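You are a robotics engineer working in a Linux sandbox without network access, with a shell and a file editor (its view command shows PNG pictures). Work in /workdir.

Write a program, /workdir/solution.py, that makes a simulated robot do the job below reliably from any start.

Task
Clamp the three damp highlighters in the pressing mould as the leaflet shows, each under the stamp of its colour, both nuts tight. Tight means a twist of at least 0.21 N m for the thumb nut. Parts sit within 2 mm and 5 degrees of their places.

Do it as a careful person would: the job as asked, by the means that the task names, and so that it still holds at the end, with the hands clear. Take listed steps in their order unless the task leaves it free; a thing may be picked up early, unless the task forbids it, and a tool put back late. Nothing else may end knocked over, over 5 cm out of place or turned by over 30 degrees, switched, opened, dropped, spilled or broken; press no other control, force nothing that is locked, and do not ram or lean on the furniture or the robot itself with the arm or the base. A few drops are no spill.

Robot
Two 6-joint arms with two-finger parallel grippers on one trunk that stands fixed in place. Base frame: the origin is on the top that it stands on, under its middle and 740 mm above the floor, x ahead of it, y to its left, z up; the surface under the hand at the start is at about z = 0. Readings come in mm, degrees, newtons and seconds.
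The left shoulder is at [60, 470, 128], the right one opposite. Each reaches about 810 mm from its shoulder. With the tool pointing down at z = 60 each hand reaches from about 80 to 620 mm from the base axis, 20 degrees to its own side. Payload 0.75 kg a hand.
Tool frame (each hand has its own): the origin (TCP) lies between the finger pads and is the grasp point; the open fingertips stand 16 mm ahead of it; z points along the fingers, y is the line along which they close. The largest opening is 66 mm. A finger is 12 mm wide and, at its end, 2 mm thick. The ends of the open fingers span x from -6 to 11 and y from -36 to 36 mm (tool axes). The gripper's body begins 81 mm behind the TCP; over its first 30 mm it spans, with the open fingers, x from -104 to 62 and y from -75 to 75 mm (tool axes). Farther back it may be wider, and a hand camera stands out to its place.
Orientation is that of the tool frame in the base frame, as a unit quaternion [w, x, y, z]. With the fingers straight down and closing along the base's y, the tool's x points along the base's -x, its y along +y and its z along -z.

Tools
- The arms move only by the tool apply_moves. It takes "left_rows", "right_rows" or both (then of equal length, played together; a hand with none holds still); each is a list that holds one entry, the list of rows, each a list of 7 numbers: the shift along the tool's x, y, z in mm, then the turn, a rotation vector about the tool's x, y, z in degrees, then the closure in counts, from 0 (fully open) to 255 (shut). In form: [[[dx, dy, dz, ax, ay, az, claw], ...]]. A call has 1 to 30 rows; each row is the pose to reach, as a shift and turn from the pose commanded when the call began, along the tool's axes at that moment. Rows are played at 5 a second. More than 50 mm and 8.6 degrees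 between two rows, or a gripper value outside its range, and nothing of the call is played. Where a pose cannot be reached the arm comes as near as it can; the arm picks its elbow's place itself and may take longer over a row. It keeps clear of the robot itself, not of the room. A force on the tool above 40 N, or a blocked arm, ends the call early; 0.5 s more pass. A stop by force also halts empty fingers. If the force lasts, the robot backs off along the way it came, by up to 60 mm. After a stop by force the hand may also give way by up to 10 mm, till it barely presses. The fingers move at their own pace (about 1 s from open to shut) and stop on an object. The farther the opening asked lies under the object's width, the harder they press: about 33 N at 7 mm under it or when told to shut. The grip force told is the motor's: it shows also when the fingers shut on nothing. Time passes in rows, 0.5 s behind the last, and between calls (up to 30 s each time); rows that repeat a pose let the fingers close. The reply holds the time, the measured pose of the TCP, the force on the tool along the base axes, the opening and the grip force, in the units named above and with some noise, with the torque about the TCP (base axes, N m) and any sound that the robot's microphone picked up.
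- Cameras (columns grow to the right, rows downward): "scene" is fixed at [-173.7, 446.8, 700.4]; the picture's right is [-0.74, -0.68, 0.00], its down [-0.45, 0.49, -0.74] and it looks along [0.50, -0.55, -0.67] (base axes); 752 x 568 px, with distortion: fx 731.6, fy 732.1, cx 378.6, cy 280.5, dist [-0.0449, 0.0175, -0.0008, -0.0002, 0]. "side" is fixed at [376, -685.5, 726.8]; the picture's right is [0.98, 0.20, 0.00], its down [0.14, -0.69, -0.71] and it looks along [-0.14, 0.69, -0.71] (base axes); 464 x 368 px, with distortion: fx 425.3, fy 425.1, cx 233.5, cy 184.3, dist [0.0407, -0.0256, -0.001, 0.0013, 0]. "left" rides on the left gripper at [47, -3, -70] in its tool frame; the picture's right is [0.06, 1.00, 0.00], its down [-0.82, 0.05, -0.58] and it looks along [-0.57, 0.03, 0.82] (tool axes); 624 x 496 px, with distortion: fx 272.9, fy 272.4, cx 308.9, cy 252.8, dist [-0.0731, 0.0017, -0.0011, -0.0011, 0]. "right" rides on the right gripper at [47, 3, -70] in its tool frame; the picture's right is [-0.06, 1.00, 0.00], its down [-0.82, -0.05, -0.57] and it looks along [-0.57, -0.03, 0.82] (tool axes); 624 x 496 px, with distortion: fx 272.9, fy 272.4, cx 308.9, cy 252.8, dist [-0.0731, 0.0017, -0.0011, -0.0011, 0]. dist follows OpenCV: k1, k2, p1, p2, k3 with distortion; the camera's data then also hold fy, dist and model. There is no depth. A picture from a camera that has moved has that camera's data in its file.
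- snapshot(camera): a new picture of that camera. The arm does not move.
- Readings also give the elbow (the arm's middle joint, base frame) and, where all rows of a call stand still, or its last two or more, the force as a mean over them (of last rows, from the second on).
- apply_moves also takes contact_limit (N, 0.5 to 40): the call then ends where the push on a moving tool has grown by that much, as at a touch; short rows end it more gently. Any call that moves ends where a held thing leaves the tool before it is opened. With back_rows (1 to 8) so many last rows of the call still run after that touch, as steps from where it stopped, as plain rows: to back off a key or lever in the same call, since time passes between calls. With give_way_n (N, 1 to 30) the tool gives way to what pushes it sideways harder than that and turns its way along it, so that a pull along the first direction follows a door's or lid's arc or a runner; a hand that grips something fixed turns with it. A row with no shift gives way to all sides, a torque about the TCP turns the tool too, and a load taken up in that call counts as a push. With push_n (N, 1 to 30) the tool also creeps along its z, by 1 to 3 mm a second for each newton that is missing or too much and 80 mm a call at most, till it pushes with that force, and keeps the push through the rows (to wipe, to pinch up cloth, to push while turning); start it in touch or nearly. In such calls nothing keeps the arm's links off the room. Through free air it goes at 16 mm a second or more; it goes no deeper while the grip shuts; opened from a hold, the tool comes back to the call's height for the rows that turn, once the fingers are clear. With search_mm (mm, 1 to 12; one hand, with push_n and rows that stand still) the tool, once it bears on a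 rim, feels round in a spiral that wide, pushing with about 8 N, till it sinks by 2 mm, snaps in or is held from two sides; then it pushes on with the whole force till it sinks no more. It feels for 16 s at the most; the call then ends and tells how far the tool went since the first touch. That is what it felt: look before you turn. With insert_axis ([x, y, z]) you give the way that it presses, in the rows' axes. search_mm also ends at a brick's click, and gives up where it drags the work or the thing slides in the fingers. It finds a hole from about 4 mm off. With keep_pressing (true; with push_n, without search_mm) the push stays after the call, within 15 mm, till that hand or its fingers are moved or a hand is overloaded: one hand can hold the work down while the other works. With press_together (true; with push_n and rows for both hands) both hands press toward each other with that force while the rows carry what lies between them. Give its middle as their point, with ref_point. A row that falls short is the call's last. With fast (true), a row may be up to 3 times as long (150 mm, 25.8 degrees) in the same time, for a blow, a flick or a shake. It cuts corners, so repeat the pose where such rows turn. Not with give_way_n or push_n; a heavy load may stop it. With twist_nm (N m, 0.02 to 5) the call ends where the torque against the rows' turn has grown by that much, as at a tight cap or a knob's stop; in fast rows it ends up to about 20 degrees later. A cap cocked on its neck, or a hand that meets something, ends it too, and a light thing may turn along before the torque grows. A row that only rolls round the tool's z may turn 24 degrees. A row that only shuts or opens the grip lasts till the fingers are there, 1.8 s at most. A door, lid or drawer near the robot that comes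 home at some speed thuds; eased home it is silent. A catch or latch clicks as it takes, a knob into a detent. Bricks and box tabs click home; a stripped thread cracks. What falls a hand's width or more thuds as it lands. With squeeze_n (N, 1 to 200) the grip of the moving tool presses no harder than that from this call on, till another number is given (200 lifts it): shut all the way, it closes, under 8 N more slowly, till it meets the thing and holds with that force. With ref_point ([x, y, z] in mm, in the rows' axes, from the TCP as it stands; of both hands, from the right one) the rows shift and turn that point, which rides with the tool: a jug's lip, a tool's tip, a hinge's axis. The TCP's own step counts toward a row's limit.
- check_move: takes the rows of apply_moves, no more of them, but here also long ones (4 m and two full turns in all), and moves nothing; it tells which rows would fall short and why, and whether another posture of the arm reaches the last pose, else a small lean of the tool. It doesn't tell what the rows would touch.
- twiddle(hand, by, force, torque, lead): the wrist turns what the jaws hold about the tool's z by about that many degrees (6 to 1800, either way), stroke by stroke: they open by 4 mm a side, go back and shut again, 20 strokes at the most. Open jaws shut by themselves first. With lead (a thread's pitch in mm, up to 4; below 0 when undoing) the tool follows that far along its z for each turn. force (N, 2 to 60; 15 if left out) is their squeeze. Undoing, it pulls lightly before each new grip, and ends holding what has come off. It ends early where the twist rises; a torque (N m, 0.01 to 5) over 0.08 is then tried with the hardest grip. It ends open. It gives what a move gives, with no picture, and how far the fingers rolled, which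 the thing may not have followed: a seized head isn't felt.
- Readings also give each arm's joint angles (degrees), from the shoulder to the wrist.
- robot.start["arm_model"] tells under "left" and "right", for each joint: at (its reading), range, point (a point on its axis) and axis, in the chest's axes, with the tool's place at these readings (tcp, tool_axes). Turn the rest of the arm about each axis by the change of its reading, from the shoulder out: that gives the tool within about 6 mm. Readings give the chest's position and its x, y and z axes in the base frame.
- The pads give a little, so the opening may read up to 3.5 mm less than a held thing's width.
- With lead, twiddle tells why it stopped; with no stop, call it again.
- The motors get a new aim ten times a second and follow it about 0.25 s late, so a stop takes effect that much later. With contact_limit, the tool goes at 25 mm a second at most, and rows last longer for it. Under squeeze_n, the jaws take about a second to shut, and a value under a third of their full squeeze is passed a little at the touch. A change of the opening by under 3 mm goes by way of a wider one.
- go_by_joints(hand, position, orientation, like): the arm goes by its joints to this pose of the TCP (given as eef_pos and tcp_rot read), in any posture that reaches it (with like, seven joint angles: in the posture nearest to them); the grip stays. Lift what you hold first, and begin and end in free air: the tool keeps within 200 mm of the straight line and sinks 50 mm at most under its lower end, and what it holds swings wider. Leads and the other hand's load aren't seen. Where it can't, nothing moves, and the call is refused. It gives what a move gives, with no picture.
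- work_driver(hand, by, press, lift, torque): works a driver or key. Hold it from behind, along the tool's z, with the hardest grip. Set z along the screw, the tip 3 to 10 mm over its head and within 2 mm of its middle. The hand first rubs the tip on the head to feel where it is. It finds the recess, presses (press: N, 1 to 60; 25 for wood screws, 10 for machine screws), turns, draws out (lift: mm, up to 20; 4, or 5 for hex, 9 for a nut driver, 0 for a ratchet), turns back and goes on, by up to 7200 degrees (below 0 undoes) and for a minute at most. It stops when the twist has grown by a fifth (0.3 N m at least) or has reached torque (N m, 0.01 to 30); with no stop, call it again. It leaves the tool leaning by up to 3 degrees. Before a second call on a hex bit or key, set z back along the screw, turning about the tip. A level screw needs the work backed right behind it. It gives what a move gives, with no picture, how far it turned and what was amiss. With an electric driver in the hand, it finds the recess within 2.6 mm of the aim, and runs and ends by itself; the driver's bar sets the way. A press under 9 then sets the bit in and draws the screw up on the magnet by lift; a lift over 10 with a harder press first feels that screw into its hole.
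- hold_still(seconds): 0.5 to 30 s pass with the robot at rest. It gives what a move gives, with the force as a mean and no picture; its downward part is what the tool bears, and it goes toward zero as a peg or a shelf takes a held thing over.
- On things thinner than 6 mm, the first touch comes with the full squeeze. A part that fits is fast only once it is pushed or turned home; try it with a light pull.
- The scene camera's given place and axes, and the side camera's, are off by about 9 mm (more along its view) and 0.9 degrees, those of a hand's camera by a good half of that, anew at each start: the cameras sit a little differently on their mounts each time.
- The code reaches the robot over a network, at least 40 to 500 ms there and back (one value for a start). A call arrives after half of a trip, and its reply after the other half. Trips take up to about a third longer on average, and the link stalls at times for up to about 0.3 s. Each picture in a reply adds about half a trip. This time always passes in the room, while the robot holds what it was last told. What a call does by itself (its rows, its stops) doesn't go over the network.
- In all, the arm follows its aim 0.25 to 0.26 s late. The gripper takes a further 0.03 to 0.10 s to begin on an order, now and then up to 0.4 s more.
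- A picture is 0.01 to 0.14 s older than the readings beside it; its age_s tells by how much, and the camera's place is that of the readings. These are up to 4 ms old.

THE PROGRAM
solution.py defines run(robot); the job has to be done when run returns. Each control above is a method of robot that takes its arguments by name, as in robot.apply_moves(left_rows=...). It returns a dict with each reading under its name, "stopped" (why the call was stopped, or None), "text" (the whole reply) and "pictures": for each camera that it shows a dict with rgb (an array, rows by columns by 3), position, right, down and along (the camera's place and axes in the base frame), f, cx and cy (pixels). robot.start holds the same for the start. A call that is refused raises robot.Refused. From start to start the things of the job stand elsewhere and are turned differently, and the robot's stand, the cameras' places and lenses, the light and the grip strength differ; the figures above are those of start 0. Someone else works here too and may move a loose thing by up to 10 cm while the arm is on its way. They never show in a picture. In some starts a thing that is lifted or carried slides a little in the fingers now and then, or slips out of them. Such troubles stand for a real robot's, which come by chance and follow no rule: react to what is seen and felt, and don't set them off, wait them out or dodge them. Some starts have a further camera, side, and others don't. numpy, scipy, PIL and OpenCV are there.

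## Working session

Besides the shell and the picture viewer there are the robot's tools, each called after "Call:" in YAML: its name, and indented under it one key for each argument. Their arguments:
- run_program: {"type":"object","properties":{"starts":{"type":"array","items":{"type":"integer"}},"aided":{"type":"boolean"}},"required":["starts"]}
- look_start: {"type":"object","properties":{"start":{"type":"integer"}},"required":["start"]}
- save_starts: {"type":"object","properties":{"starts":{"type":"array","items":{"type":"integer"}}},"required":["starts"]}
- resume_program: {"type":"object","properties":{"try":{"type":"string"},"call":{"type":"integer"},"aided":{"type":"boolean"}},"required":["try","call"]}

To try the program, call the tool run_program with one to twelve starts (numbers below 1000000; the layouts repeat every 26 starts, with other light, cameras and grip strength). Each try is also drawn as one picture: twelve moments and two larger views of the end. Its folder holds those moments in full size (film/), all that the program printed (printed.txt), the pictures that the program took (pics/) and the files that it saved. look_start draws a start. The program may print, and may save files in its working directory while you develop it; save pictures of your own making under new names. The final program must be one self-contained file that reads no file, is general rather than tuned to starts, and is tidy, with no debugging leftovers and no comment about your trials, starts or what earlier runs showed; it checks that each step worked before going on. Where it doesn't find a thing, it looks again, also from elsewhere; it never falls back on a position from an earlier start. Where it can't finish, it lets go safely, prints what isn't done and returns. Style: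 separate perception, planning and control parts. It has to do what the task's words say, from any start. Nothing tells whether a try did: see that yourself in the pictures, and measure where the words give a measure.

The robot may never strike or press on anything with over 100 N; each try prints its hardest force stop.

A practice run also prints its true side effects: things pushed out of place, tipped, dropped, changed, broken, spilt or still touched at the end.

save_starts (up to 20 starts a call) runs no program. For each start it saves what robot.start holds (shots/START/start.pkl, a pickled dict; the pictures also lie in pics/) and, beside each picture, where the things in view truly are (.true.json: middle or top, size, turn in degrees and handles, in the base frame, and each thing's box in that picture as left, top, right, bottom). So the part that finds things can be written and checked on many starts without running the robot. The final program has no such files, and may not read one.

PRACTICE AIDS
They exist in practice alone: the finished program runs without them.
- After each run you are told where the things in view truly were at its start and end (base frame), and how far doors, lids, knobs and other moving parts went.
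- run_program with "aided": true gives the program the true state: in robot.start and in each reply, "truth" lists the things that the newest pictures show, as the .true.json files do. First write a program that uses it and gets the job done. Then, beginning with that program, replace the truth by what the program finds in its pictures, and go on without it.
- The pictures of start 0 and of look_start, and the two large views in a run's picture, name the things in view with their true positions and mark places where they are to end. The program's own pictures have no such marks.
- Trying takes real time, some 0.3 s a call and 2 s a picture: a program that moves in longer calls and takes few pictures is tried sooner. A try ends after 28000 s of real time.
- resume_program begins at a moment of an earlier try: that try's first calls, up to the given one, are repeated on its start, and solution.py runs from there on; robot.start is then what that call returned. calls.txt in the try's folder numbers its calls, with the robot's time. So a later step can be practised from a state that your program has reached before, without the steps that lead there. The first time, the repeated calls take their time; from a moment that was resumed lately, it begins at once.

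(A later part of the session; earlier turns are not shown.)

```bash
cd /workdir; ls; wc -l src/*.py; cat build.sh; ls runs 2>/dev/null | tail -20
```

```text
build.sh
dev
mont.py
pics
runs
shots
show.py
solution.py
src
start0
  145 src/a_geom.py
  306 src/b_shapes.py
  351 src/c_vision.py
  260 src/d_scene.py
  292 src/e_plan.py
  223 src/f_control.py
  300 src/g_skills.py
  218 src/h_job.py
 2095 total
#!/bin/bash
cd /workdir
if [ "$1" = final ]; then cat src/*.py > solution.py; else cat src/*.py dev/hooks.py $1 > solution.py; fi
python3 -c "import ast;ast.parse(open('/workdir/solution.py').read())" && wc -l solution.py
019_start110
020_start107
020_start109
020_start111
020_start115
020_start116
020_start118
020_start119
020_start120
021_start116
021_start118
021_start121
021_start122
021_start123
021_start124
021_start125
021_start126
021_start127
021_start128
021_start129
```

```bash
cd /workdir; cat src/a_geom.py src/b_shapes.py
```

```text
"""Clamps three highlighter pans in the pressing mould.

Order of work, as on the leaflet: pans, guide plate, stamps, clamp bar, thumb nuts.
Lengths are in millimetres and angles in degrees; a pose is a 4 x 4 matrix.
"""
import itertools
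from dataclasses import dataclass

import cv2
import numpy as np
from scipy import ndimage
from scipy.linalg import block_diag

# --------------------------------------------------------------------------------------
# Geometry
# --------------------------------------------------------------------------------------

RAD = np.pi / 180
UP = np.array([0.0, 0.0, 1.0])


def unit(v):
    return v / np.maximum(np.linalg.norm(v, axis=-1, keepdims=True), 1e-12)


def wrap(angle, period=360.0):
    return (angle + period / 2) % period - period / 2


def rotation(vector):
    """The matrix of a rotation vector."""
    return cv2.Rodrigues(np.asarray(vector, float) * RAD)[0]


def rotation_vector(matrix):
    half = np.array([matrix[2, 1] - matrix[1, 2], matrix[0, 2] - matrix[2, 0],
                     matrix[1, 0] - matrix[0, 1]]) / 2
    cosine = (np.trace(matrix) - 1) / 2
    if cosine < -0.99:
        return cv2.Rodrigues(np.ascontiguousarray(matrix))[0].ravel() / RAD
    return unit(half) * np.arctan2(np.linalg.norm(half), cosine) / RAD


def pose(position=(0, 0, 0), turn=(0, 0, 0)):
    """A pose from a position and a rotation vector or matrix."""
    result = np.eye(4)
    result[:3, :3] = turn if np.ndim(turn) == 2 else rotation(turn)
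    result[:3, 3] = position
    return result


def level_pose(x, y, z, yaw=0.0):
    return pose((x, y, z), (0, 0, yaw))


def quaternion_pose(position, quaternion):
    w, axis = quaternion[0], np.array(quaternion[1:], float)
    return pose(position, unit(axis) * 2 * np.arctan2(np.linalg.norm(axis), w) / RAD)


def inverse(frame):
    return pose(-frame[:3, :3].T @ frame[:3, 3], frame[:3, :3].T)


def transform(frame, points):
    return np.asarray(points, float) @ frame[:3, :3].T + frame[:3, 3]


def nudged(frame, change):
    """The pose shifted by change[:3] and turned about its origin by change[3:] (outer axes)."""
    return pose(frame[:3, 3] + change[:3], rotation(change[3:]) @ frame[:3, :3])


def shifted(frame, x=0.0, y=0.0, z=0.0):
    return pose((x, y, z)) @ frame


def difference(goal, frame):
    """The change for which nudged(frame, change) is the goal."""
    return np.r_[goal[:3, 3] - frame[:3, 3], rotation_vector(goal[:3, :3] @ frame[:3, :3].T)]


def yaw_of(frame):
    return np.arctan2(frame[1, 0], frame[0, 0]) / RAD


def tilt_of(frame):
    return np.arccos(np.clip(frame[2, 2], -1, 1)) / RAD


def distance(first, second):
    return float(np.linalg.norm(first[:3, 3] - second[:3, 3]))


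class Kinematics:
    """The chain of one arm, as the motors' readings describe it."""

    def __init__(self, start, hand):
        model = start["arm_model"][hand]
        chest = pose(start["chest position"], np.array(start["chest axes"], float).T)
        self.used = [j for j, axis in enumerate(model["axis"]) if any(axis)]
        self.home = np.array(model["at"], float)[self.used]
        self.axes = unit(np.array(model["axis"], float)[self.used]) @ chest[:3, :3].T
        self.points = transform(chest, np.array(model["point"], float)[self.used])
        left, _, right = np.linalg.svd(np.array(model["tool_axes"], float).T)
        self.tool = chest @ pose(model["tcp"], left @ right)
        self.shoulder, elbow, wrist = self.points[[1, 2, 4]]
        self.length = np.linalg.norm(elbow - self.shoulder) + np.linalg.norm(wrist - elbow)
        self.wrist_in_tool = transform(inverse(self.tool), wrist)
        self.roll_sense = np.sign(self.axes[5] @ self.tool[:3, 2])

    def chain(self, joints):
        """The tool's pose, and a point on each joint's axis with its direction."""
        turn, shift = np.eye(3), np.zeros(3)
        points, axes = np.empty((6, 3)), np.empty((6, 3))
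        for j, (axis, point) in enumerate(zip(self.axes, self.points)):
            points[j], axes[j] = turn @ point + shift, turn @ axis
            turn = turn @ rotation(axis * (joints[j] - self.home[j]))
            shift = points[j] - turn @ point
        return pose(shift, turn) @ self.tool, points, axes

    def forward(self, joints):
        return self.chain(joints)[0]

    def jacobian(self, joints):
        tool, points, axes = self.chain(joints)
        return tool, np.vstack([np.cross(axes, tool[:3, 3] - points).T * RAD, axes.T])

    def solve(self, goal, joints):
        """The joints near the given ones that bring the tool to the goal."""
        joints = np.array(joints, float)
        for _ in range(40):
            tool, jacobian = self.jacobian(joints)
            error = difference(goal, tool)
            step = np.linalg.solve(jacobian.T @ jacobian + 1e-4 * np.eye(6), jacobian.T @ error)
            largest = np.abs(step).max()
            joints += step * min(1.0, 20.0 / max(largest, 1e-9))
            if largest < 1e-3:
                break
        return joints

    def spare_reach(self, tool):
        """By how much the arm is short of being stretched straight at this tool pose."""
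        return self.length - np.linalg.norm(transform(tool, self.wrist_in_tool) - self.shoulder)



# --------------------------------------------------------------------------------------
# What the things look like
# --------------------------------------------------------------------------------------


def ramp(values, zero, one):
    return np.clip((values - zero) / (one - zero), 0, 1)


def brightest(colours):
    return np.maximum(np.maximum(colours[..., 0], colours[..., 1]), colours[..., 2])


def hue(colours):
    """Red over green and green over blue, as logarithms; the grey board has (0, 0)."""
    logs = np.log(colours + 0.04)
    return logs[..., 0] - logs[..., 1], logs[..., 1] - logs[..., 2]


def tint(angle, tolerance, faint, full):
    """A colour by its direction from grey; glare may wash it out down to faint."""
    def likeness(colours):
        red, yellow = hue(colours)
        return (ramp(np.abs(np.arctan2(yellow, red) / RAD - angle), tolerance + 5, tolerance - 3)
                * ramp(np.hypot(red, yellow), faint, full) * ramp(brightest(colours), 0.25, 0.45))
    return likeness


def greyness(colours):
    return ramp(np.hypot(*hue(colours)), 0.22, 0.12)


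def whiteness(colours):
    return greyness(colours) * ramp(colours[..., 2], 1.25, 1.7)


def darkness(colours):
    return ramp(brightest(colours), 0.9, 0.5)


def gloom(colours):
    return ramp(np.log(brightest(colours) + 0.02), -0.3, -1.8)


def blueness(colours):
    return ramp(sum(hue(colours)), -0.18, -0.4) * ramp(colours[..., 2], 0.4, 0.7)


@dataclass(frozen=True, eq=False)
class Material:
    """likeness tells it from afar; contrast mixes r, g, b so that it is higher inside."""
    likeness: object
    contrast: tuple
    profile: str = "step"
    plain: bool = False   # it has no colour to tell it by, but stands out where it lies loose

    def tells(self, loose):
        """Whether its edges count when a fit is judged."""
        return self.likeness is not None or (self.plain and loose)


GREY = Material(greyness, (-1.5, 0, 1.5))
WHITE = Material(whiteness, (0, 0, 1))
BLACK = Material(darkness, (-0.6, -0.6, -0.6))
HOLE = Material(gloom, (-1, -1, -1))
BLUE = Material(blueness, (-1.4, 0, 1.4))
TINTS = {"gold": Material(tint(68, 9, 0.38, 0.52), (1, 0, -1)),
         "rose": Material(tint(-8, 16, 0.12, 0.26), (1.2, -1.2, 0)),
         "bronze": Material(tint(39, 12, 0.17, 0.32), (1.9, -2.1, 0.2))}
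LIT = Material(None, (0.4, 0.4, 0.6))
METAL = Material(None, (0.4, 0.4, 0.4), "any step")
POLISHED = Material(None, (0.4, 0.4, 0.4), "any step", True)
GROOVE = Material(None, (0.4, 0.4, 0.4), "line")


@dataclass(frozen=True)
class Area:
    """A rectangle with rounded corners in a thing's own x, y."""
    half_x: float
    half_y: float
    corner: float = 0.0
    x: float = 0.0
    y: float = 0.0

    def distance(self, points):
        """Negative inside."""
        along = np.abs(points[..., 0] - self.x) - self.half_x + self.corner
        across = np.abs(points[..., 1] - self.y) - self.half_y + self.corner
        return (np.hypot(np.maximum(along, 0), np.maximum(across, 0))
                + np.minimum(np.maximum(along, across), 0) - self.corner)

    def outline(self, spacing):
        """Points round it and the outward directions there; corners are left out."""
        if self.corner == self.half_x == self.half_y:
            angles = np.linspace(0, 2 * np.pi, max(16, int(6.3 * self.corner / spacing)), False)
            outward = np.c_[np.cos(angles), np.sin(angles)]
            return self.corner * outward + (self.x, self.y), outward
        points, outward = [], []
        half = np.array([self.half_x, self.half_y])
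        for normal in np.array([(1, 0), (0, 1), (-1, 0), (0, -1)]):
            along = normal[::-1]
            length = abs(half @ along) - self.corner - 2
            for step in np.linspace(-length, length, max(3, int(2 * length / spacing))):
                points.append(half * normal + step * along + (self.x, self.y))
                outward.append(normal)
        return np.array(points), np.array(outward, float)


def disc(radius, x=0.0):
    return Area(radius, radius, radius, x)


@dataclass(frozen=True)
class Pierced:
    """An area with holes in it."""
    area: Area
    holes: tuple

    def distance(self, points):
        return np.max([self.area.distance(points)]
                      + [-hole.distance(points) for hole in self.holes], axis=0)


@dataclass
class Edge:
    """Points of an edge; side says on which side of the thing it shows (near, far, both)."""
    points: np.ndarray
    tangents: np.ndarray
    outward: np.ndarray
    material: Material
    side: str = "both"


def rim(area, z, material, side="both", spacing=3.0, hole=False):
    points, outward = area.outline(spacing)
    outward = np.c_[outward, np.zeros(len(points))] * (-1 if hole else 1)
    return Edge(np.c_[points, np.full(len(points), z)], np.cross(UP, outward), outward,
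                material, side)


def silhouette(area, low, high, material, spacing=3.0):
    return [rim(area, high, material, "far", spacing), rim(area, low, material, "near", spacing)]


def block_edges(area, low, high, material, spacing=3.0):
    """A block's outline finds it; its top's rim, lit better than its walls, tells its place."""
    return [rim(area, high, material, "far", spacing), rim(area, high, LIT, "near", spacing),
            rim(area, low, Material(material.likeness, None), "near", spacing)]


def straight(start, end, outward, count, material):
    start, end = np.array(start, float), np.array(end, float)
    return Edge(np.linspace(start, end, count), np.tile(unit(end - start), (count, 1)),
                np.tile(np.array(outward, float), (count, 1)), material)


@dataclass
class Patch:
    """The band between two distances from an area's outline, where a material is (or is not)."""
    area: Area
    z: float
    material: Material
    weight: float = 1.0
    band: tuple = (-1e3, -1.5)


@dataclass
class Shape:
    """A kind of thing. Its frame lies in the middle of its underside, x along its length."""
    footprint: Area
    height: float
    edges: list
    patches: list
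    solids: list         # each an area between two heights, the widest first
    yaws: tuple = (0,)   # the turns in which it is searched for

    def base_points(self, spacing):
        """Points round its underside."""
        outline = self.footprint.outline(spacing)[0]
        return np.c_[outline, np.zeros(len(outline))]


BOARD_TOP = 8.0
MOULD_TOP = 16.0
POCKET_FLOOR = 13.5
STUD_TOP = 76.0
STUDS = (-87.0, 87.0)
POCKETS = {"gold": -52.0, "rose": 0.0, "bronze": 52.0}
LEAFLET_LEAN = np.tan(27 * RAD)


def board_shape():
    area = Area(280, 140, 14)
    return Shape(area, BOARD_TOP, silhouette(area, 0, BOARD_TOP, GREY, 9.0),
                 [Patch(area, BOARD_TOP, GREY, 1, (-45, 0)), Patch(area, 0, GREY, -1, (0, 35))],
                 [], range(0, 180, 5))


def mould_shape():
    area = Area(105, 42)
    edges, patches = [rim(area, MOULD_TOP + 0.2, METAL, spacing=6.0)], []
    for colour, x in POCKETS.items():
        label = Area(21, 5, 0, x, -35)
        edges += [rim(label, MOULD_TOP + 0.4, TINTS[colour]),
                  rim(disc(22.4, x), MOULD_TOP + 0.2, GROOVE, spacing=5.0, hole=True)]
        patches += [Patch(label, MOULD_TOP, TINTS[colour], 1 / 3, (-1e3, 0)),
                    Patch(label, MOULD_TOP, TINTS[colour], -1 / 3, (4, 10))]
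    solids = [(area, 0, MOULD_TOP)] + [(disc(4, x), MOULD_TOP, STUD_TOP) for x in STUDS]
    return Shape(area, STUD_TOP, edges, patches, solids, range(0, 360, 5))


def pan_shape(colour):
    area, powder, material = disc(22), disc(21.5), TINTS[colour]
    return Shape(area, 8, [rim(powder, 8, material, spacing=2.0)],
                 [Patch(powder, 8, material), Patch(powder, 8, material, -1, (3, 9))],
                 [(area, 0, 8)])


def stamp_shape(colour):
    area, knob, material = disc(21), disc(10.65), TINTS[colour]
    edges = [rim(knob, 32, Material(material.likeness, (0.7, 0.7, 0.7), "any colour"), "far", 1.5),
             rim(knob, 10.3, material, "near", 1.5), rim(area, 9.6, POLISHED, spacing=4.0)]
    return Shape(area, 32, edges,
                 [Patch(knob, 32, material, 0.5), Patch(knob, 20, material, 0.5),
                  Patch(knob, 20, material, -1, (7, 14))],
                 [(area, 0, 10), (knob, 10, 32)])


def plate_shape():
    """Its wells are chamfered: the top of the wall that faces the camera is their clear edge."""
    area, wells = Area(99, 28), [disc(22.5, x) for x in POCKETS.values()]
    edges = [rim(area, 12, WHITE, "far", 4.0), rim(area, 12, LIT, "near", 4.0)]
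    for well in wells:
        edges += [rim(well, 11.2, Material(WHITE.likeness, None), "far", hole=True),
                  rim(well, 11.2, LIT, "near", hole=True)]
    patches = [Patch(area, 12, WHITE, 0.5, (-6, -1)), Patch(area, 12, WHITE, -0.4, (5, 14))]
    for well in wells:
        patches += [Patch(well, 12, WHITE, 0.5 / 3, (1, 5)),
                    Patch(well, 12, WHITE, -0.6 / 3, (-1e3, -6))]
    return Shape(area, 12, edges, patches, [(Pierced(area, tuple(wells)), 0, 12)], range(0, 180, 5))


def bar_shape():
    area = Area(99, 13)
    edges = block_edges(area, 0, 10, BLUE, 4.0)
    edges += [rim(disc(4.5, x), 10, BLUE, "far", hole=True) for x in STUDS]
    patches = [Patch(area, 10, BLUE), Patch(area, 5, BLUE, -0.7, (6, 14))]
    patches += [Patch(disc(8, x), 5, BLUE, -0.3, (-1e3, 0)) for x in (-112, 112)]
    return Shape(area, 10, edges, patches, [(area, 0, 10)], range(0, 180, 5))


def nut_shape():
    area, hole = disc(14.35), disc(4.27)
    edges = [rim(area, 16.6, BLACK, "far", 2.0), rim(hole, 17, HOLE, spacing=0.8),
             rim(disc(14.1), 5.2, Material(None, BLACK.contrast), "near", 3.0)]
    return Shape(area, 17, edges,
                 [Patch(area, 17, BLACK, 0.4), Patch(area, 8, BLACK, 0.3),
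                  Patch(area, 8, BLACK, -0.7, (7, 14)),
                  Patch(hole, 17, HOLE, 1, (-1e3, -1)), Patch(hole, 17, HOLE, -1, (2, 8))],
                 [(area, 0, 17)])


def leaflet_shape():
    """It leans back from its front edge, which is its x axis."""
    def at(x, z):
        return x, LEAFLET_LEAN * z, z

    edges = [straight(at(-200, 2), at(200, 2), (0, -1, 0), 50, WHITE)]
    edges += [straight(at(x, 8), at(x, 150), (x / 210, 0, 0), 20, WHITE) for x in (-210, 210)]
    patches = [Patch(Area(210, 8, 0, 0, -12), 0, WHITE, -0.5, (-1e3, 0))]
    for z in (12, 60):
        patches += [Patch(Area(210, 6, 0, 0, at(0, z)[1]), z, WHITE, 0.5, (-1e3, 0))]
        patches += [Patch(Area(15, 6, 0, x, at(0, z)[1]), z, WHITE, -0.12, (-1e3, 0))
                    for x in (-228, 228)]
    solids = [(Area(210, 100 - at(0, z)[1] / 2, 0, 0, 100 + at(0, z)[1] / 2), z, z + 14)
              for z in range(0, 265, 14)]
    return Shape(Area(210, 5), 265, edges, patches, solids, range(-120, -59, 2))


def pedestal_shape():
    return Shape(disc(16), 7, [], [], [(disc(16), 0, 7)])


def post_shape():
    return Shape(disc(52), 700, [], [], [(disc(52), 0, 45), (disc(42), 45, 100),
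                                         (disc(25), 100, 700)])


def foot_shape():
    return Shape(disc(112), 130, [], [], [(disc(112), 0, 30), (disc(70), 30, 130)])


FINGERTIP = np.array([4.0, 0.0, 17.3])
FINGER_HULL = np.array([(9.4, -0.3, 16), (-1, -0.3, 16), (25, 4, -40), (25, 27, -40),
                        (27, 45, -58), (-29, 6, -70), (-29, 60, -70)])


def finger_shape(side):
    """The outer, inner and end edge of a finger in the tool's axes, with its pad at y = 0."""
    lines = [((9.80, 0.60, 14), (15.83, 13.74, -16), (1, 0, 1), 24),
             ((-1.93, 0.01, 13), (-15.58, 3.46, -29), (0, -1, 0), 24),
             ((7.40, -0.19, 16), (1.05, -0.23, 16), (0, -1, 0), 8)]
    edges = [straight(*np.array(line[:3]) * (1, side, 1), line[3], BLACK) for line in lines]
    return Shape(Area(6, 1), 0, edges, [], [])
```

```bash
cd /workdir; cat src/c_vision.py
```

```text
# --------------------------------------------------------------------------------------
# Perception: pictures, edges and fitting
# --------------------------------------------------------------------------------------


FINE = 4.5   # pixels; from farther off edges are sought by colour class, not by contrast


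class Frame:
    """A pose that is estimated, with how far off it may be."""

    def __init__(self, frame, spread=(1, 1, 1, 1, 1, 1)):
        self.pose, self.spread = frame, np.array(spread, float)

    def adjust(self, change):
        if self.pose is not None:
            self.pose = nudged(self.pose, change)


class Thing(Frame):
    """Its pose is in the base frame, or in the tool frame of its holder."""

    def __init__(self, name, shape, frame=None, holder=None):
        super().__init__(frame)
        self.name, self.shape, self.holder, self.seated = name, shape, holder, False

    def place(self, picture):
        return picture.tool() @ self.pose if self.holder else self.pose


class ArmError:
    """How the true tool pose differs from the one read: joint zeros, sag and the foot's place."""

    def __init__(self, kinematics):
        self.kinematics = kinematics
        self.spread = np.array([2, 2.5, 2.5, 2.5, 2.5, 2.5, 0.5, 0.5, 1.5, 1.5, 1.5])
        self.values = np.zeros(11)

    def adjust(self, change):
        self.values = self.values + change

    def joint_map(self, joints):
        tool, points, _ = self.kinematics.chain(joints)
        levers = np.linalg.norm(tool[:2, 3] - points[1:3, :2], axis=1) / 400
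        return np.c_[np.eye(6), np.eye(6)[:, 1:3] * (levers - 1)]

    def corrected(self, read, joints):
        """The true tool pose, and how it changes with this error's values."""
        mapping = self.joint_map(joints)
        true, jacobian = self.kinematics.jacobian(joints + mapping @ self.values[:8])
        tool = pose(self.values[8:]) @ true @ inverse(self.kinematics.forward(joints)) @ read
        return tool, np.c_[jacobian @ mapping, np.eye(6)[:, :3]]


class Eye:
    """A hand's camera with all that is estimated about it and about its arm."""

    def __init__(self, start, hand):
        shot = start["pictures"][hand]
        self.hand, self.kinematics = hand, Kinematics(start, hand)
        self.error = ArmError(self.kinematics)
        axes = np.array([shot["right"], shot["down"], shot["along"]], float).T
        camera = pose(shot["position"], rotation(rotation_vector(axes)))
        self.mount = Frame(inverse(read_pose(start, hand)) @ camera, (5, 5, 5, 2, 2, 2))
        self.grey = self.commonest_grey(shot["rgb"])

    @staticmethod
    def commonest_grey(rgb):
        colours = rgb[:len(rgb) * 2 // 5:3, ::3].reshape(-1, 3).astype(float)
        plain = colours[(np.hypot(*hue(colours)) < 0.16) & (colours.max(1) > 20)]
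        return np.median(plain if len(plain) else colours, axis=0)


def read_pose(reply, hand):
    return quaternion_pose(reply[hand + "_eef_pos"], reply[hand + "_tcp_rot"])


def read_joints(reply, hand, kinematics):
    return np.array(reply[hand + "_joint angles"], float)[kinematics.used]


class Picture:
    """A hand camera's picture with the readings that belong to it."""

    def __init__(self, eye, shot, reply):
        self.eye, self.rgb = eye, np.ascontiguousarray(shot["rgb"], np.uint8)
        self.focal = np.array([shot["f"], shot.get("fy", shot["f"])], float)
        self.centre = np.array([shot["cx"], shot["cy"]], float)
        self.distortion = np.array(shot.get("dist", np.zeros(5)), float)
        self.read = read_pose(reply, eye.hand)
        self.joints = read_joints(reply, eye.hand, eye.kinematics)
        self.opening = reply[eye.hand + "_gripper_width"]
        self.slack = Frame(np.eye(4), (0.5, 0.5, 0.5, 0.12, 0.12, 0.12))
        self.fingers = [Thing("finger", finger_shape(side), pose((0, side * self.opening / 2, 0)),
                              eye.hand) for side in (-1, 1)]
        self.refresh()

    def refresh(self):
        """Takes over the newest estimates."""
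        tool, self.arm_jacobian = self.eye.error.corrected(self.read, self.joints)
        self.true_tool = nudged(tool, difference(self.slack.pose, np.eye(4)))
        self.camera = self.true_tool @ self.eye.mount.pose

    def tool(self):
        return self.true_tool

    def project(self, points):
        """The pixels of points in the base frame, and which of them lie in the picture."""
        local = (points - self.camera[:3, 3]) @ self.camera[:3, :3]
        depth = np.maximum(local[..., 2], 1e-3)
        x, y = local[..., 0] / depth, local[..., 1] / depth
        square = np.minimum(x * x + y * y, 4.0)
        k1, k2, p1, p2, k3 = self.distortion
        gain = 1 + square * (k1 + square * (k2 + square * k3))
        pixels = np.stack([x * gain + 2 * p1 * x * y + p2 * (square + 2 * x * x),
                           y * gain + 2 * p2 * x * y + p1 * (square + 2 * y * y)], -1)
        pixels = pixels * self.focal + self.centre
        limit = np.array(self.rgb.shape[1::-1]) - 4
        return pixels, (square < 3.2) & (pixels > 3).all(-1) & (pixels < limit).all(-1)

    def colours(self, pixels):
        """The colours at a 2D array of pixels, as multiples of the board's grey."""
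        sampled = cv2.remap(self.rgb, np.float32(pixels), None, cv2.INTER_LINEAR,
                            borderMode=cv2.BORDER_REPLICATE)
        return sampled / np.float32(self.eye.grey)

    def behind_fingers(self, points, margin):
        """Which points lie within so many pixels of a finger's outline, or inside it."""
        def flat(local):
            return local[..., :2] / np.maximum(local[..., 2:], 1e-3) * self.focal

        seen, result = flat(transform(inverse(self.camera), points)), False
        for side in (-1, 1):
            corners = FINGER_HULL * (1, side, 1) + (0, side * self.opening / 2, 0)
            corners = flat(transform(inverse(self.eye.mount.pose), corners))
            hull = cv2.convexHull(np.float32(corners))[:, 0]
            normals = unit(np.roll(hull, -1, 0) - hull)[:, ::-1] * (1, -1)
            result = result | (seen @ normals.T < (hull * normals).sum(1) + margin).all(-1)
        return result

    def hidden(self, points, thing, others):
        """Which points of a thing have a finger, another thing or itself in front of them."""
        result = self.behind_fingers(points, 3.0)
        for other in others + [thing]:
            margin = -1.2 if other is thing else 1.5
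            to_local = inverse(other.place(self))
            eye, local = transform(to_local, self.camera[:3, 3]), transform(to_local, points)
            for area, low, high in other.shape.solids:
                below = np.flatnonzero((local[:, 2] < high - 1) & ~result)
                if len(below) and eye[2] > high:
                    start = np.maximum(local[below, 2:], low)
                    levels = start + (high - start) * np.linspace(0, 1, 2 + int(high - low) // 5)
                    share = (levels - local[below, 2:]) / (eye[2] - local[below, 2:])
                    passed = local[below, None] + share[..., None] * (eye - local[below, None])
                    result[below] = area.distance(passed).min(1) < margin
        return result


@dataclass
class Sighting:
    """A thing's edge points in one picture, and how far each lies from the edge that was seen."""
    picture: Picture
    thing: Thing
    points: np.ndarray
    gradients: np.ndarray
    errors: np.ndarray
    telling: np.ndarray

    def jacobians(self):
        """How the errors change with each of the estimates."""
        def about(frame):
            return np.c_[self.gradients, np.cross(self.points - frame[:3, 3], self.gradients) * RAD]

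        picture, tool = self.picture, self.picture.tool()
        tool_axes = np.kron(np.eye(2), tool[:3, :3])
        result = {picture.eye.mount: -about(picture.camera) @ tool_axes}
        if self.thing.holder:
            result[self.thing] = about(self.thing.place(picture)) @ tool_axes
        else:
            result[self.thing] = about(self.thing.pose)
            result[picture.slack] = -about(tool)
            result[picture.eye.error] = -about(tool) @ picture.arm_jacobian
        return result


def edge_offsets(picture, pixels, normals, material, reach):
    """How far along each normal the edge is seen; infinite where there is none."""
    coarse = reach > FINE
    step = max(0.4, reach / 25)
    offsets = step * np.arange(-int(reach / step) - 8, int(reach / step) + 9)
    line = pixels[:, None] + offsets[:, None] * normals[:, None]
    across = (normals[:, ::-1] * (0.8, -0.8))[:, None]
    colours = picture.colours(np.concatenate([line - across, line, line + across]))
    colours = colours.reshape(3, len(pixels), -1, 3).mean(0)
    blur = max(0.9 / step, 2.0)

    def slope(values, order=1):
        return ndimage.gaussian_filter1d(values, blur, axis=1, order=order) / step ** order

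    if coarse:
        strength = -slope(material.likeness(colours))
    elif material.profile == "any colour":
        strength = np.linalg.norm(slope(colours * material.contrast), axis=-1)
    elif material.profile == "line":
        strength = 2 * np.abs(slope(colours @ np.array(material.contrast), 2))
    else:
        strength = -slope(colours @ np.array(material.contrast))
        strength = np.abs(strength) if material.profile == "any step" else strength
    before, middle, after = strength[:, :-2], strength[:, 1:-1], strength[:, 2:]
    peaks = (middle > before) & (middle >= after) & (np.abs(offsets[1:-1]) <= reach)
    peaks &= middle > (0.13 / (blur * step) if coarse else 0.025)
    best = (peaks * middle * np.exp(-(offsets[1:-1] / reach) ** 2)).argmax(1)
    rows = np.arange(len(best)), best
    bend = np.minimum(before[rows] - 2 * middle[rows] + after[rows], -1e-9)
    found = offsets[best + 1] + step * (before[rows] - after[rows]) / (2 * bend)
    return np.where(peaks[rows], found, np.inf)


def sight(picture, thing, others, reach):
    """Looks for a thing's edges within so many pixels of where its pose puts them."""
    place, eye = thing.place(picture), picture.camera[:3, 3]
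    edges = [edge for edge in thing.shape.edges
             if (edge.material.likeness if reach > FINE else edge.material.contrast)]
    points = transform(place, np.vstack([edge.points for edge in edges]))
    tangents = np.vstack([edge.tangents for edge in edges]) @ place[:3, :3].T
    outward = np.vstack([edge.outward for edge in edges]) @ place[:3, :3].T
    owner = np.repeat(np.arange(len(edges)), [len(edge.points) for edge in edges])
    sides = np.array([edge.side for edge in edges])[owner]
    facing = (unit(eye - points) * outward).sum(1)
    pixels, shown = picture.project(points)
    shown &= np.where(sides == "far", facing < 0, np.where(sides == "near", facing > 0, True))
    if thing not in picture.fingers:
        shown[shown] = ~picture.hidden(points[shown], thing, others)
    points, tangents, outward, owner, pixels = (
        array[shown] for array in (points, tangents, outward, owner, pixels))
    sideways = unit(np.cross(tangents, points - eye))
    sideways *= np.sign((sideways * outward).sum(1))[:, None]
    normals = unit(picture.project(points + 0.1 * tangents)[0] - pixels)[:, ::-1] * (1, -1)
    scale = ((picture.project(points + 0.1 * sideways)[0] - pixels) * normals).sum(1) / 0.1
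    normals *= np.sign(scale)[:, None]
    offsets = np.full(len(points), np.inf)
    for material in {edge.material for edge in edges}:
        chosen = np.array([edge.material is material for edge in edges])[owner]
        if chosen.any():
            offsets[chosen] = edge_offsets(picture, pixels[chosen], normals[chosen],
                                           material, reach)
    telling = np.array([edge.material.tells(not thing.holder) for edge in edges])[owner]
    return Sighting(picture, thing, points, sideways * np.abs(scale)[:, None], -offsets, telling)


class Estimate:
    """A Gaussian belief about some unknowns, which sightings improve."""

    def __init__(self, unknowns):
        self.unknowns = list(unknowns)
        self.covariance = np.diag(np.concatenate([item.spread for item in unknowns]) ** 2)

    def columns(self, passing=()):
        unknowns = self.unknowns + list(passing)
        ends = np.cumsum([len(item.spread) for item in unknowns])
        return {item: slice(end - len(item.spread), end) for item, end in zip(unknowns, ends)}

    def loosen(self, unknown, spread):
        span = self.columns()[unknown]
        self.covariance[span, span] += np.diag(np.square(spread))

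    def fit(self, look, reaches, passing=()):
        """Fits to look(reach) at shrinking reaches; passing unknowns are forgotten afterwards.

        Returns by how many standard deviations the result departs from the belief before."""
        columns, kept = self.columns(passing), len(self.covariance)
        prior = np.linalg.inv(block_diag(self.covariance, *[np.diag(item.spread ** 2)
                                                            for item in passing]))
        total, information = np.zeros(len(prior)), prior
        for reach in reaches:
            rows, errors = [np.zeros((0, len(prior)))], [np.zeros(0)]
            for sighting in look(reach):
                seen = np.isfinite(sighting.errors)
                rows.append(np.zeros((seen.sum(), len(prior))))
                errors.append(sighting.errors[seen])
                for item, jacobian in sighting.jacobians().items():
                    if item in columns:
                        rows[-1][:, columns[item]] = jacobian[seen]
            rows, errors, step = np.vstack(rows), np.concatenate(errors), np.zeros(len(prior))
            for scale in np.maximum(reach * np.array([0.8, 0.5, 0.3, 0.2, 0.15]), 0.45):
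                weights = (1 + ((errors + rows @ step) / scale) ** 2 / 2) ** -2 / (1.5 * scale) ** 2
                information = prior + rows.T @ (rows * weights[:, None])
                step = -np.linalg.solve(information, prior @ total + rows.T @ (weights * errors))
            total += step
            for item, span in columns.items():
                item.adjust(step[span])
        self.covariance = np.linalg.inv(information)[:kept, :kept]
        return float(np.sqrt(total @ prior @ total))


def support(sightings):
    """The share of the telling edge points that lie on a seen edge, and their number."""
    errors = np.concatenate([sighting.errors[sighting.telling] for sighting in sightings])
    return float((np.abs(errors) < 1.2).sum() / max(len(errors), 1)), len(errors)


class Plan:
    """What some pictures show of a window on the table, drawn as seen from above."""

    def __init__(self, pictures, window, ground, cell):
        xs, ys = np.arange(window[0], window[1], cell), np.arange(window[2], window[3], cell)
        self.grid = np.stack(np.meshgrid(xs, ys, indexing="ij"), -1)
        self.pictures, self.cell, self.floor = pictures, cell, ground(self.grid)
        self.level, self.views = None, []

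    def layer(self, material, z):
        """How much each cell looks like the material at that height, from -0.4 to 0.6."""
        if z != self.level:
            self.level, self.views = z, []
            points = np.dstack([self.grid, self.floor + z])
            for picture in self.pictures:
                pixels, shown = picture.project(points)
                shown[shown] = ~picture.behind_fingers(points[shown], 3.0)
                weights = unit(picture.camera[:3, 3] - points[shown])[:, 2] ** 3
                self.views.append((shown, weights, picture.colours(pixels)[shown]))
        total, weight = np.zeros(self.floor.shape), np.full(self.floor.shape, 0.01)
        for shown, weights, colours in self.views:
            total[shown] += weights * (material.likeness(colours) - 0.4)
            weight[shown] += weights
        return np.float32(total / weight)

    def candidates(self, shape, taken=False):
        """Level poses of a shape with their scores, best first; taken cells are left out."""
        keys = sorted({(patch.material, patch.z) for patch in shape.patches}, key=lambda k: k[1])
        layers = {key: self.layer(*key) for key in keys}
        span = int((np.hypot(shape.footprint.half_x, shape.footprint.half_y) + 36) / self.cell)
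        steps = np.arange(-span, span + 1) * self.cell
        offsets = np.stack(np.meshgrid(steps, steps, indexing="ij"), -1)
        best, best_yaw = np.full(self.floor.shape, -9.0), np.zeros(self.floor.shape)
        for yaw in shape.yaws:
            local, kernels = offsets @ rotation((0, 0, yaw))[:2, :2], dict.fromkeys(keys, 0.0)
            for patch in shape.patches:
                away = patch.area.distance(local)
                inside = (away > patch.band[0]) & (away <= patch.band[1])
                kernels[patch.material, patch.z] += inside * patch.weight / max(inside.sum(), 1)
            score = sum(cv2.filter2D(layers[key], -1, np.float32(kernels[key]),
                                     borderType=cv2.BORDER_CONSTANT) for key in keys)
            best_yaw[score > best] = yaw
            best = np.maximum(best, score)
        best[taken] = -9
        while best.max() > 0.15:
            index = np.unravel_index(best.argmax(), best.shape)
            yield best[index], level_pose(*self.grid[index], self.floor[index], best_yaw[index])
            best[np.linalg.norm(self.grid - self.grid[index], axis=-1) < 20] = -9
```

```bash
cd /workdir; cat src/d_scene.py
```

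```text
# --------------------------------------------------------------------------------------
# Perception: the scene
# --------------------------------------------------------------------------------------

HANDS = ("left", "right")
WORKSPACE = (20, 640, -500, 400)
FIRM = 0.01


class Scene:
    """Where the things are, and how the arms and their cameras err."""

    def __init__(self, start):
        self.eyes = {hand: Eye(start, hand) for hand in HANDS}
        self.board = Thing("board", board_shape())
        self.mould = Thing("mould base", mould_shape())
        self.leaflet = Thing("leaflet", leaflet_shape())
        self.pans = {colour: Thing(colour + " pan", pan_shape(colour)) for colour in POCKETS}
        self.plate = Thing("guide plate", plate_shape())
        self.stamps = {colour: Thing(colour + " stamp", stamp_shape(colour)) for colour in POCKETS}
        self.bar = Thing("clamp bar", bar_shape())
        self.nuts = [Thing(name, nut_shape()) for name in ("first nut", "second nut")]
        self.parts = [*self.pans.values(), self.plate, *self.stamps.values(), self.bar, *self.nuts]
        self.fixtures = [Thing("post", post_shape(), np.eye(4))] + [
            Thing("arm's foot", foot_shape(), pose((*eye.kinematics.shoulder[:2], 0)))
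            for eye in self.eyes.values()]
        self.pedestals = []
        self.board.spread = np.array([30, 30, FIRM, FIRM, FIRM, 5])
        self.mould.spread = np.array([10, 10, 0.3, 0.05, 0.05, 3])
        self.estimate = Estimate([self.board, self.mould] + [
            item for eye in self.eyes.values() for item in (eye.error, eye.mount)])

    def known(self, hand=None):
        """The things whose place is known, with what this hand holds."""
        return [thing for thing in [self.mould, self.leaflet] + self.parts
                if thing.pose is not None and thing.holder in (None, hand)]

    def in_mould(self, thing):
        return inverse(self.mould.pose) @ thing.pose

    def ground(self, points):
        """The height of the table or board under points."""
        if self.board.pose is None:
            return np.zeros(points.shape[:-1])
        return BOARD_TOP * (self.beyond_edge(points) < 0)

    def surface(self, points, ignored):
        """The height of what lies right under points."""
        result = self.ground(points)
        for thing in self.known():
            if thing is not ignored:
                area, _, high = thing.shape.solids[0]
                inside = area.distance(transform(inverse(thing.pose), points)) < 0
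                result = np.maximum(result, inside * (thing.pose[2, 3] + high))
        return result

    def sightings(self, pictures, things, reach, fingers=False):
        result = []
        for picture in pictures:
            picture.refresh()
            for thing in things + (picture.fingers if fingers and picture.opening > 60 else []):
                others = [other for other in self.known(picture.eye.hand) if other is not thing]
                result.append(sight(picture, thing, others, reach))
        return result

    def fit_landmarks(self, pictures, things, reaches, fingers=False):
        return self.estimate.fit(lambda reach: self.sightings(pictures, things, reach, fingers),
                                 reaches, [picture.slack for picture in pictures])

    def calibrate(self, pictures):
        """Finds board and mould in some overviews, and with them each arm's errors."""
        prior = self.estimate.covariance
        self.fit_landmarks(pictures, [], (40, 25, 15, 8, 4), fingers=True)
        found = next(Plan(pictures, WORKSPACE, self.ground, 8).candidates(self.board.shape), None)
        if not found:
            return False
        self.board.pose = found[1]
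        self.fit_landmarks(pictures, [self.board], (40, 25, 14, 8, 4, 3))
        self.balance(pictures)
        window = self.window(self.board.pose, 200)
        if not any(self.find(self.mould, Plan([picture], window, self.ground, 2.5))
                   for picture in pictures):
            return False
        self.mould.pose = level_pose(*self.mould.pose[:2, 3], BOARD_TOP, yaw_of(self.mould.pose))
        self.estimate.covariance = prior
        self.fit_landmarks(pictures, [self.board, self.mould], (10, 6, 4, 3, 2), fingers=True)
        return support(self.sightings(pictures, [self.mould], 2))[0] > 0.7

    def balance(self, pictures):
        """Takes the board's colour in each camera as its grey."""
        grid = np.meshgrid(np.arange(-270, 271, 10), np.arange(-130, 131, 10), [BOARD_TOP])
        points = transform(self.board.pose, np.stack(grid, -1)[:, :, 0])
        for eye in self.eyes.values():
            own, colours = [picture for picture in pictures if picture.eye is eye], []
            for picture in own:
                pixels, shown = picture.project(points)
                shown &= ~picture.behind_fingers(points, 3.0)
                colours.append(picture.colours(pixels)[shown])
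            eye.grey = eye.grey * np.median(np.vstack(colours), axis=0)

    def survey(self, pictures):
        """Searches the whole table for the things that are not known yet."""
        for things, cell in (([self.leaflet, self.plate, self.bar], 4),
                             ([*self.pans.values(), *self.stamps.values(), *self.nuts], 2)):
            plan = Plan(pictures, WORKSPACE, self.ground, cell)
            for thing in things:
                if thing.pose is None and self.find(thing, plan):
                    self.note_pedestal(thing)

    def note_pedestal(self, thing):
        if thing in self.pans.values() and thing.pose[2, 3] > BOARD_TOP + 4:
            self.pedestals.append(Thing("pedestal", pedestal_shape(),
                                        level_pose(*thing.pose[:2, 3], BOARD_TOP)))

    def register(self, picture):
        """Corrects the arm's errors, and follows the mould, which stands loose on the board."""
        before, landmarks = self.mould.pose, [self.board, self.mould]
        self.estimate.loosen(self.mould, (0.4, 0.4, 0, 0, 0, 0.15))
        self.fit_landmarks([picture], landmarks, (8, 4, 2.5, 2))
        share, count = support(self.sightings([picture], [self.mould], 2))
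        if count > 40 and share < 0.5 and self.find_mould([picture]):
            self.estimate.loosen(self.mould, (3, 3, 0, 0, 0, 1))
            self.fit_landmarks([picture], landmarks, (8, 4, 2.5, 2))
        for part in self.parts:
            if part.seated:
                part.pose = self.mould.pose @ inverse(before) @ part.pose

    def find_mould(self, pictures):
        """Searches the board for the mould's labels; without a clear find nothing changes."""
        plan = Plan(pictures, self.window(self.board.pose, 260), self.ground, 2.5)
        for _, frame in itertools.islice(plan.candidates(self.mould.shape), 2):
            before, self.mould.pose = self.mould.pose, frame
            if self.refine(self.mould, pictures, (8, 8, 0.3, 0.05, 0.05, 5), 9) > 0.7:
                return True
            self.mould.pose = before
        return False

    @staticmethod
    def window(frame, radius):
        x, y = frame[:2, 3]
        return x - radius, x + radius, y - radius, y + radius

    def backing(self, thing, pictures):
        """How well pictures bear out a thing's pose, from 0 to 1."""
        share, count = support(self.sightings(pictures, [thing], 2))
        return share * min(count / 25, 1)

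    def refine(self, thing, pictures, spread, error):
        """Fits one thing that is at most about so far off; returns the backing of the result."""
        pixels = max(error * picture.focal[0] / distance(picture.camera, thing.place(picture))
                     for picture in pictures)
        reaches = [reach for reach in (pixels, 0.7 * pixels, 0.4 * pixels) if reach > FINE]
        thing.spread = np.array(spread, float)
        Estimate([thing]).fit(lambda reach: self.sightings(pictures, [thing], reach),
                              reaches + [5, 4, 2.5, 2])
        return self.backing(thing, pictures)

    def best_fit(self, thing, pictures, guesses, error=5, best=(-1.0, None)):
        """Fits from (pose, spread) guesses, likeliest first; a later one must be clearly better."""
        for thing.pose, spread in guesses:
            if best[0] > 0.85:
                break
            share = self.refine(thing, pictures, spread, error)
            if share > best[0] + 0.12:
                best = share, thing.pose
        thing.pose = best[1]
        return best[0]

    def beyond_edge(self, points):
        """How far outside the board's edge points lie."""
        local = (points[..., :2] - self.board.pose[:2, 3]) @ self.board.pose[:2, :2]
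        return self.board.shape.footprint.distance(local)

    def on_edge(self, shape, frame):
        """Whether a shape lies across the board's edge, where it may be tipped."""
        away = self.beyond_edge(transform(frame, shape.base_points(5.0)))
        return away.min() < 1 and away.max() > -1

    def tipped(self, shape, frame):
        """The pose in which a shape rests on the board's edge and the table; its top stays put."""
        top, upright = transform(frame, (0, 0, shape.height)), rotation((0, 0, yaw_of(frame)))
        outward = unit(self.beyond_edge(top + 0.1 * np.eye(3)) - self.beyond_edge(top))
        extent, angle = (shape.base_points(2.0) @ upright.T @ outward).max(), 0.0
        for _ in range(6):
            foot = top - outward * shape.height * np.sin(angle)
            angle = np.arcsin(BOARD_TOP / max(extent + self.beyond_edge(foot), 2.5 * BOARD_TOP))
        return pose((*foot[:2], extent * np.sin(angle)),
                    rotation(np.cross(UP, outward) * angle / RAD) @ upright)

    def ways_to_lie(self, shape, frame):
        """Guesses at how a shape rests near a pose: on something, flat or tipped."""
        (x, y, z), yaw = frame[:3, 3], yaw_of(frame)
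        floor = self.ground(frame[:3, 3])
        if z > BOARD_TOP + 4:
            guesses = [(level_pose(x, y, z, yaw), (5, 5, 4, 1, 1, 4))]
        else:
            guesses = [(level_pose(x, y, floor, yaw), (5, 5, 0.6, 0.5, 0.5, 4))]
        if self.on_edge(shape, frame):
            guesses.insert(int(floor > 0), (self.tipped(shape, frame), (5, 5, 1, 2, 2, 4)))
        return guesses

    def relocate(self, thing, pictures):
        """Fits a thing that is roughly known; failing that, it starts anew from all round."""
        rough = thing.pose
        guesses = self.ways_to_lie(thing.shape, rough) + [(rough, (5, 5, 4, 10, 10, 4))]
        share = self.best_fit(thing, pictures, guesses)
        shifts = sorted(itertools.product(np.linspace(-7, 7, 5), repeat=2), key=np.linalg.norm)
        guesses = (guess for shift in shifts
                   for guess in self.ways_to_lie(thing.shape, shifted(rough, *shift)))
        return self.best_fit(thing, pictures, guesses, 0, (share, thing.pose))

    def relocate_held(self, thing, picture, firm):
        """Fits a held part, which may have slid or swung between the pads."""
        held, pad = thing.pose, pose(FINGERTIP - (0, 0, 4))
        guesses = [(held, (1.5, 0.5, 0.4, 0.15, 0.15, 0.3) if firm else (2, 0.5, 1.0, 1.5, 3, 1.5))]
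        for across, down, swing in ((0, 4, 0), (0, 10, 0), (-7, 2, 0), (7, 2, 0), (0, 0, -12),
                                    (0, 0, 12), (0, 16, 0), (0, 4, -28), (0, 4, 28)):
            guesses.append((pad @ pose((across, 0, down), (0, swing, 0)) @ inverse(pad) @ held,
                            (4, 0.5, 4, 1.5, 8, 1.5)))
        return self.best_fit(thing, [picture], guesses)

    def taken(self, thing, points, raised):
        """Where a thing cannot lie: on its twin, or on the ground where something else is."""
        result = np.zeros(points.shape[:-1], bool)
        for other in self.known() + self.fixtures:
            twin = thing in self.nuts and other in self.nuts
            if other is not thing and (twin or not raised):
                local = (points - other.pose[:2, 3]) @ other.pose[:2, :2]
                result |= other.shape.solids[0][0].distance(local) < 5
        return result

    def find(self, thing, plan, raised=False):
        """Searches a plan for a thing; where it is not found, its place becomes unknown."""
        thing.pose, best = None, (0.0, None)
        found = plan.candidates(thing.shape, self.taken(thing, plan.grid, raised))
        for score, frame in itertools.islice(found, 6):
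            if best[0] > score + 0.9:
                break
            thing.pose = frame
            top = transform(frame, [(0, 0, thing.shape.height / 2)])
            pictures = [picture for picture in plan.pictures if picture.project(top)[1][0]]
            pictures = pictures or plan.pictures
            share = self.refine(thing, pictures, (8, 8, 5, 6, 6, 5), 9)
            if 0.3 < share < 0.8 and thing in self.parts and self.on_edge(thing.shape, frame):
                share = self.relocate(thing, pictures)
            if share > 0.6 + 0.1 * raised and score + share > max(best[0], 1.1):
                best = score + share, thing.pose
        thing.pose = best[1]
        return thing.pose is not None

    def find_near(self, thing, pictures, place):
        """Searches round a place: on the ground first, then on top of other things."""
        window, cell = self.window(place, 150), 2 if len(thing.shape.yaws) == 1 else 4
        for rise in (0, 12, 24, 45, 72):
            plan = Plan(pictures, window, lambda points: self.ground(points) + rise, cell)
            if self.find(thing, plan, rise > 0):
                return True
        return False
```

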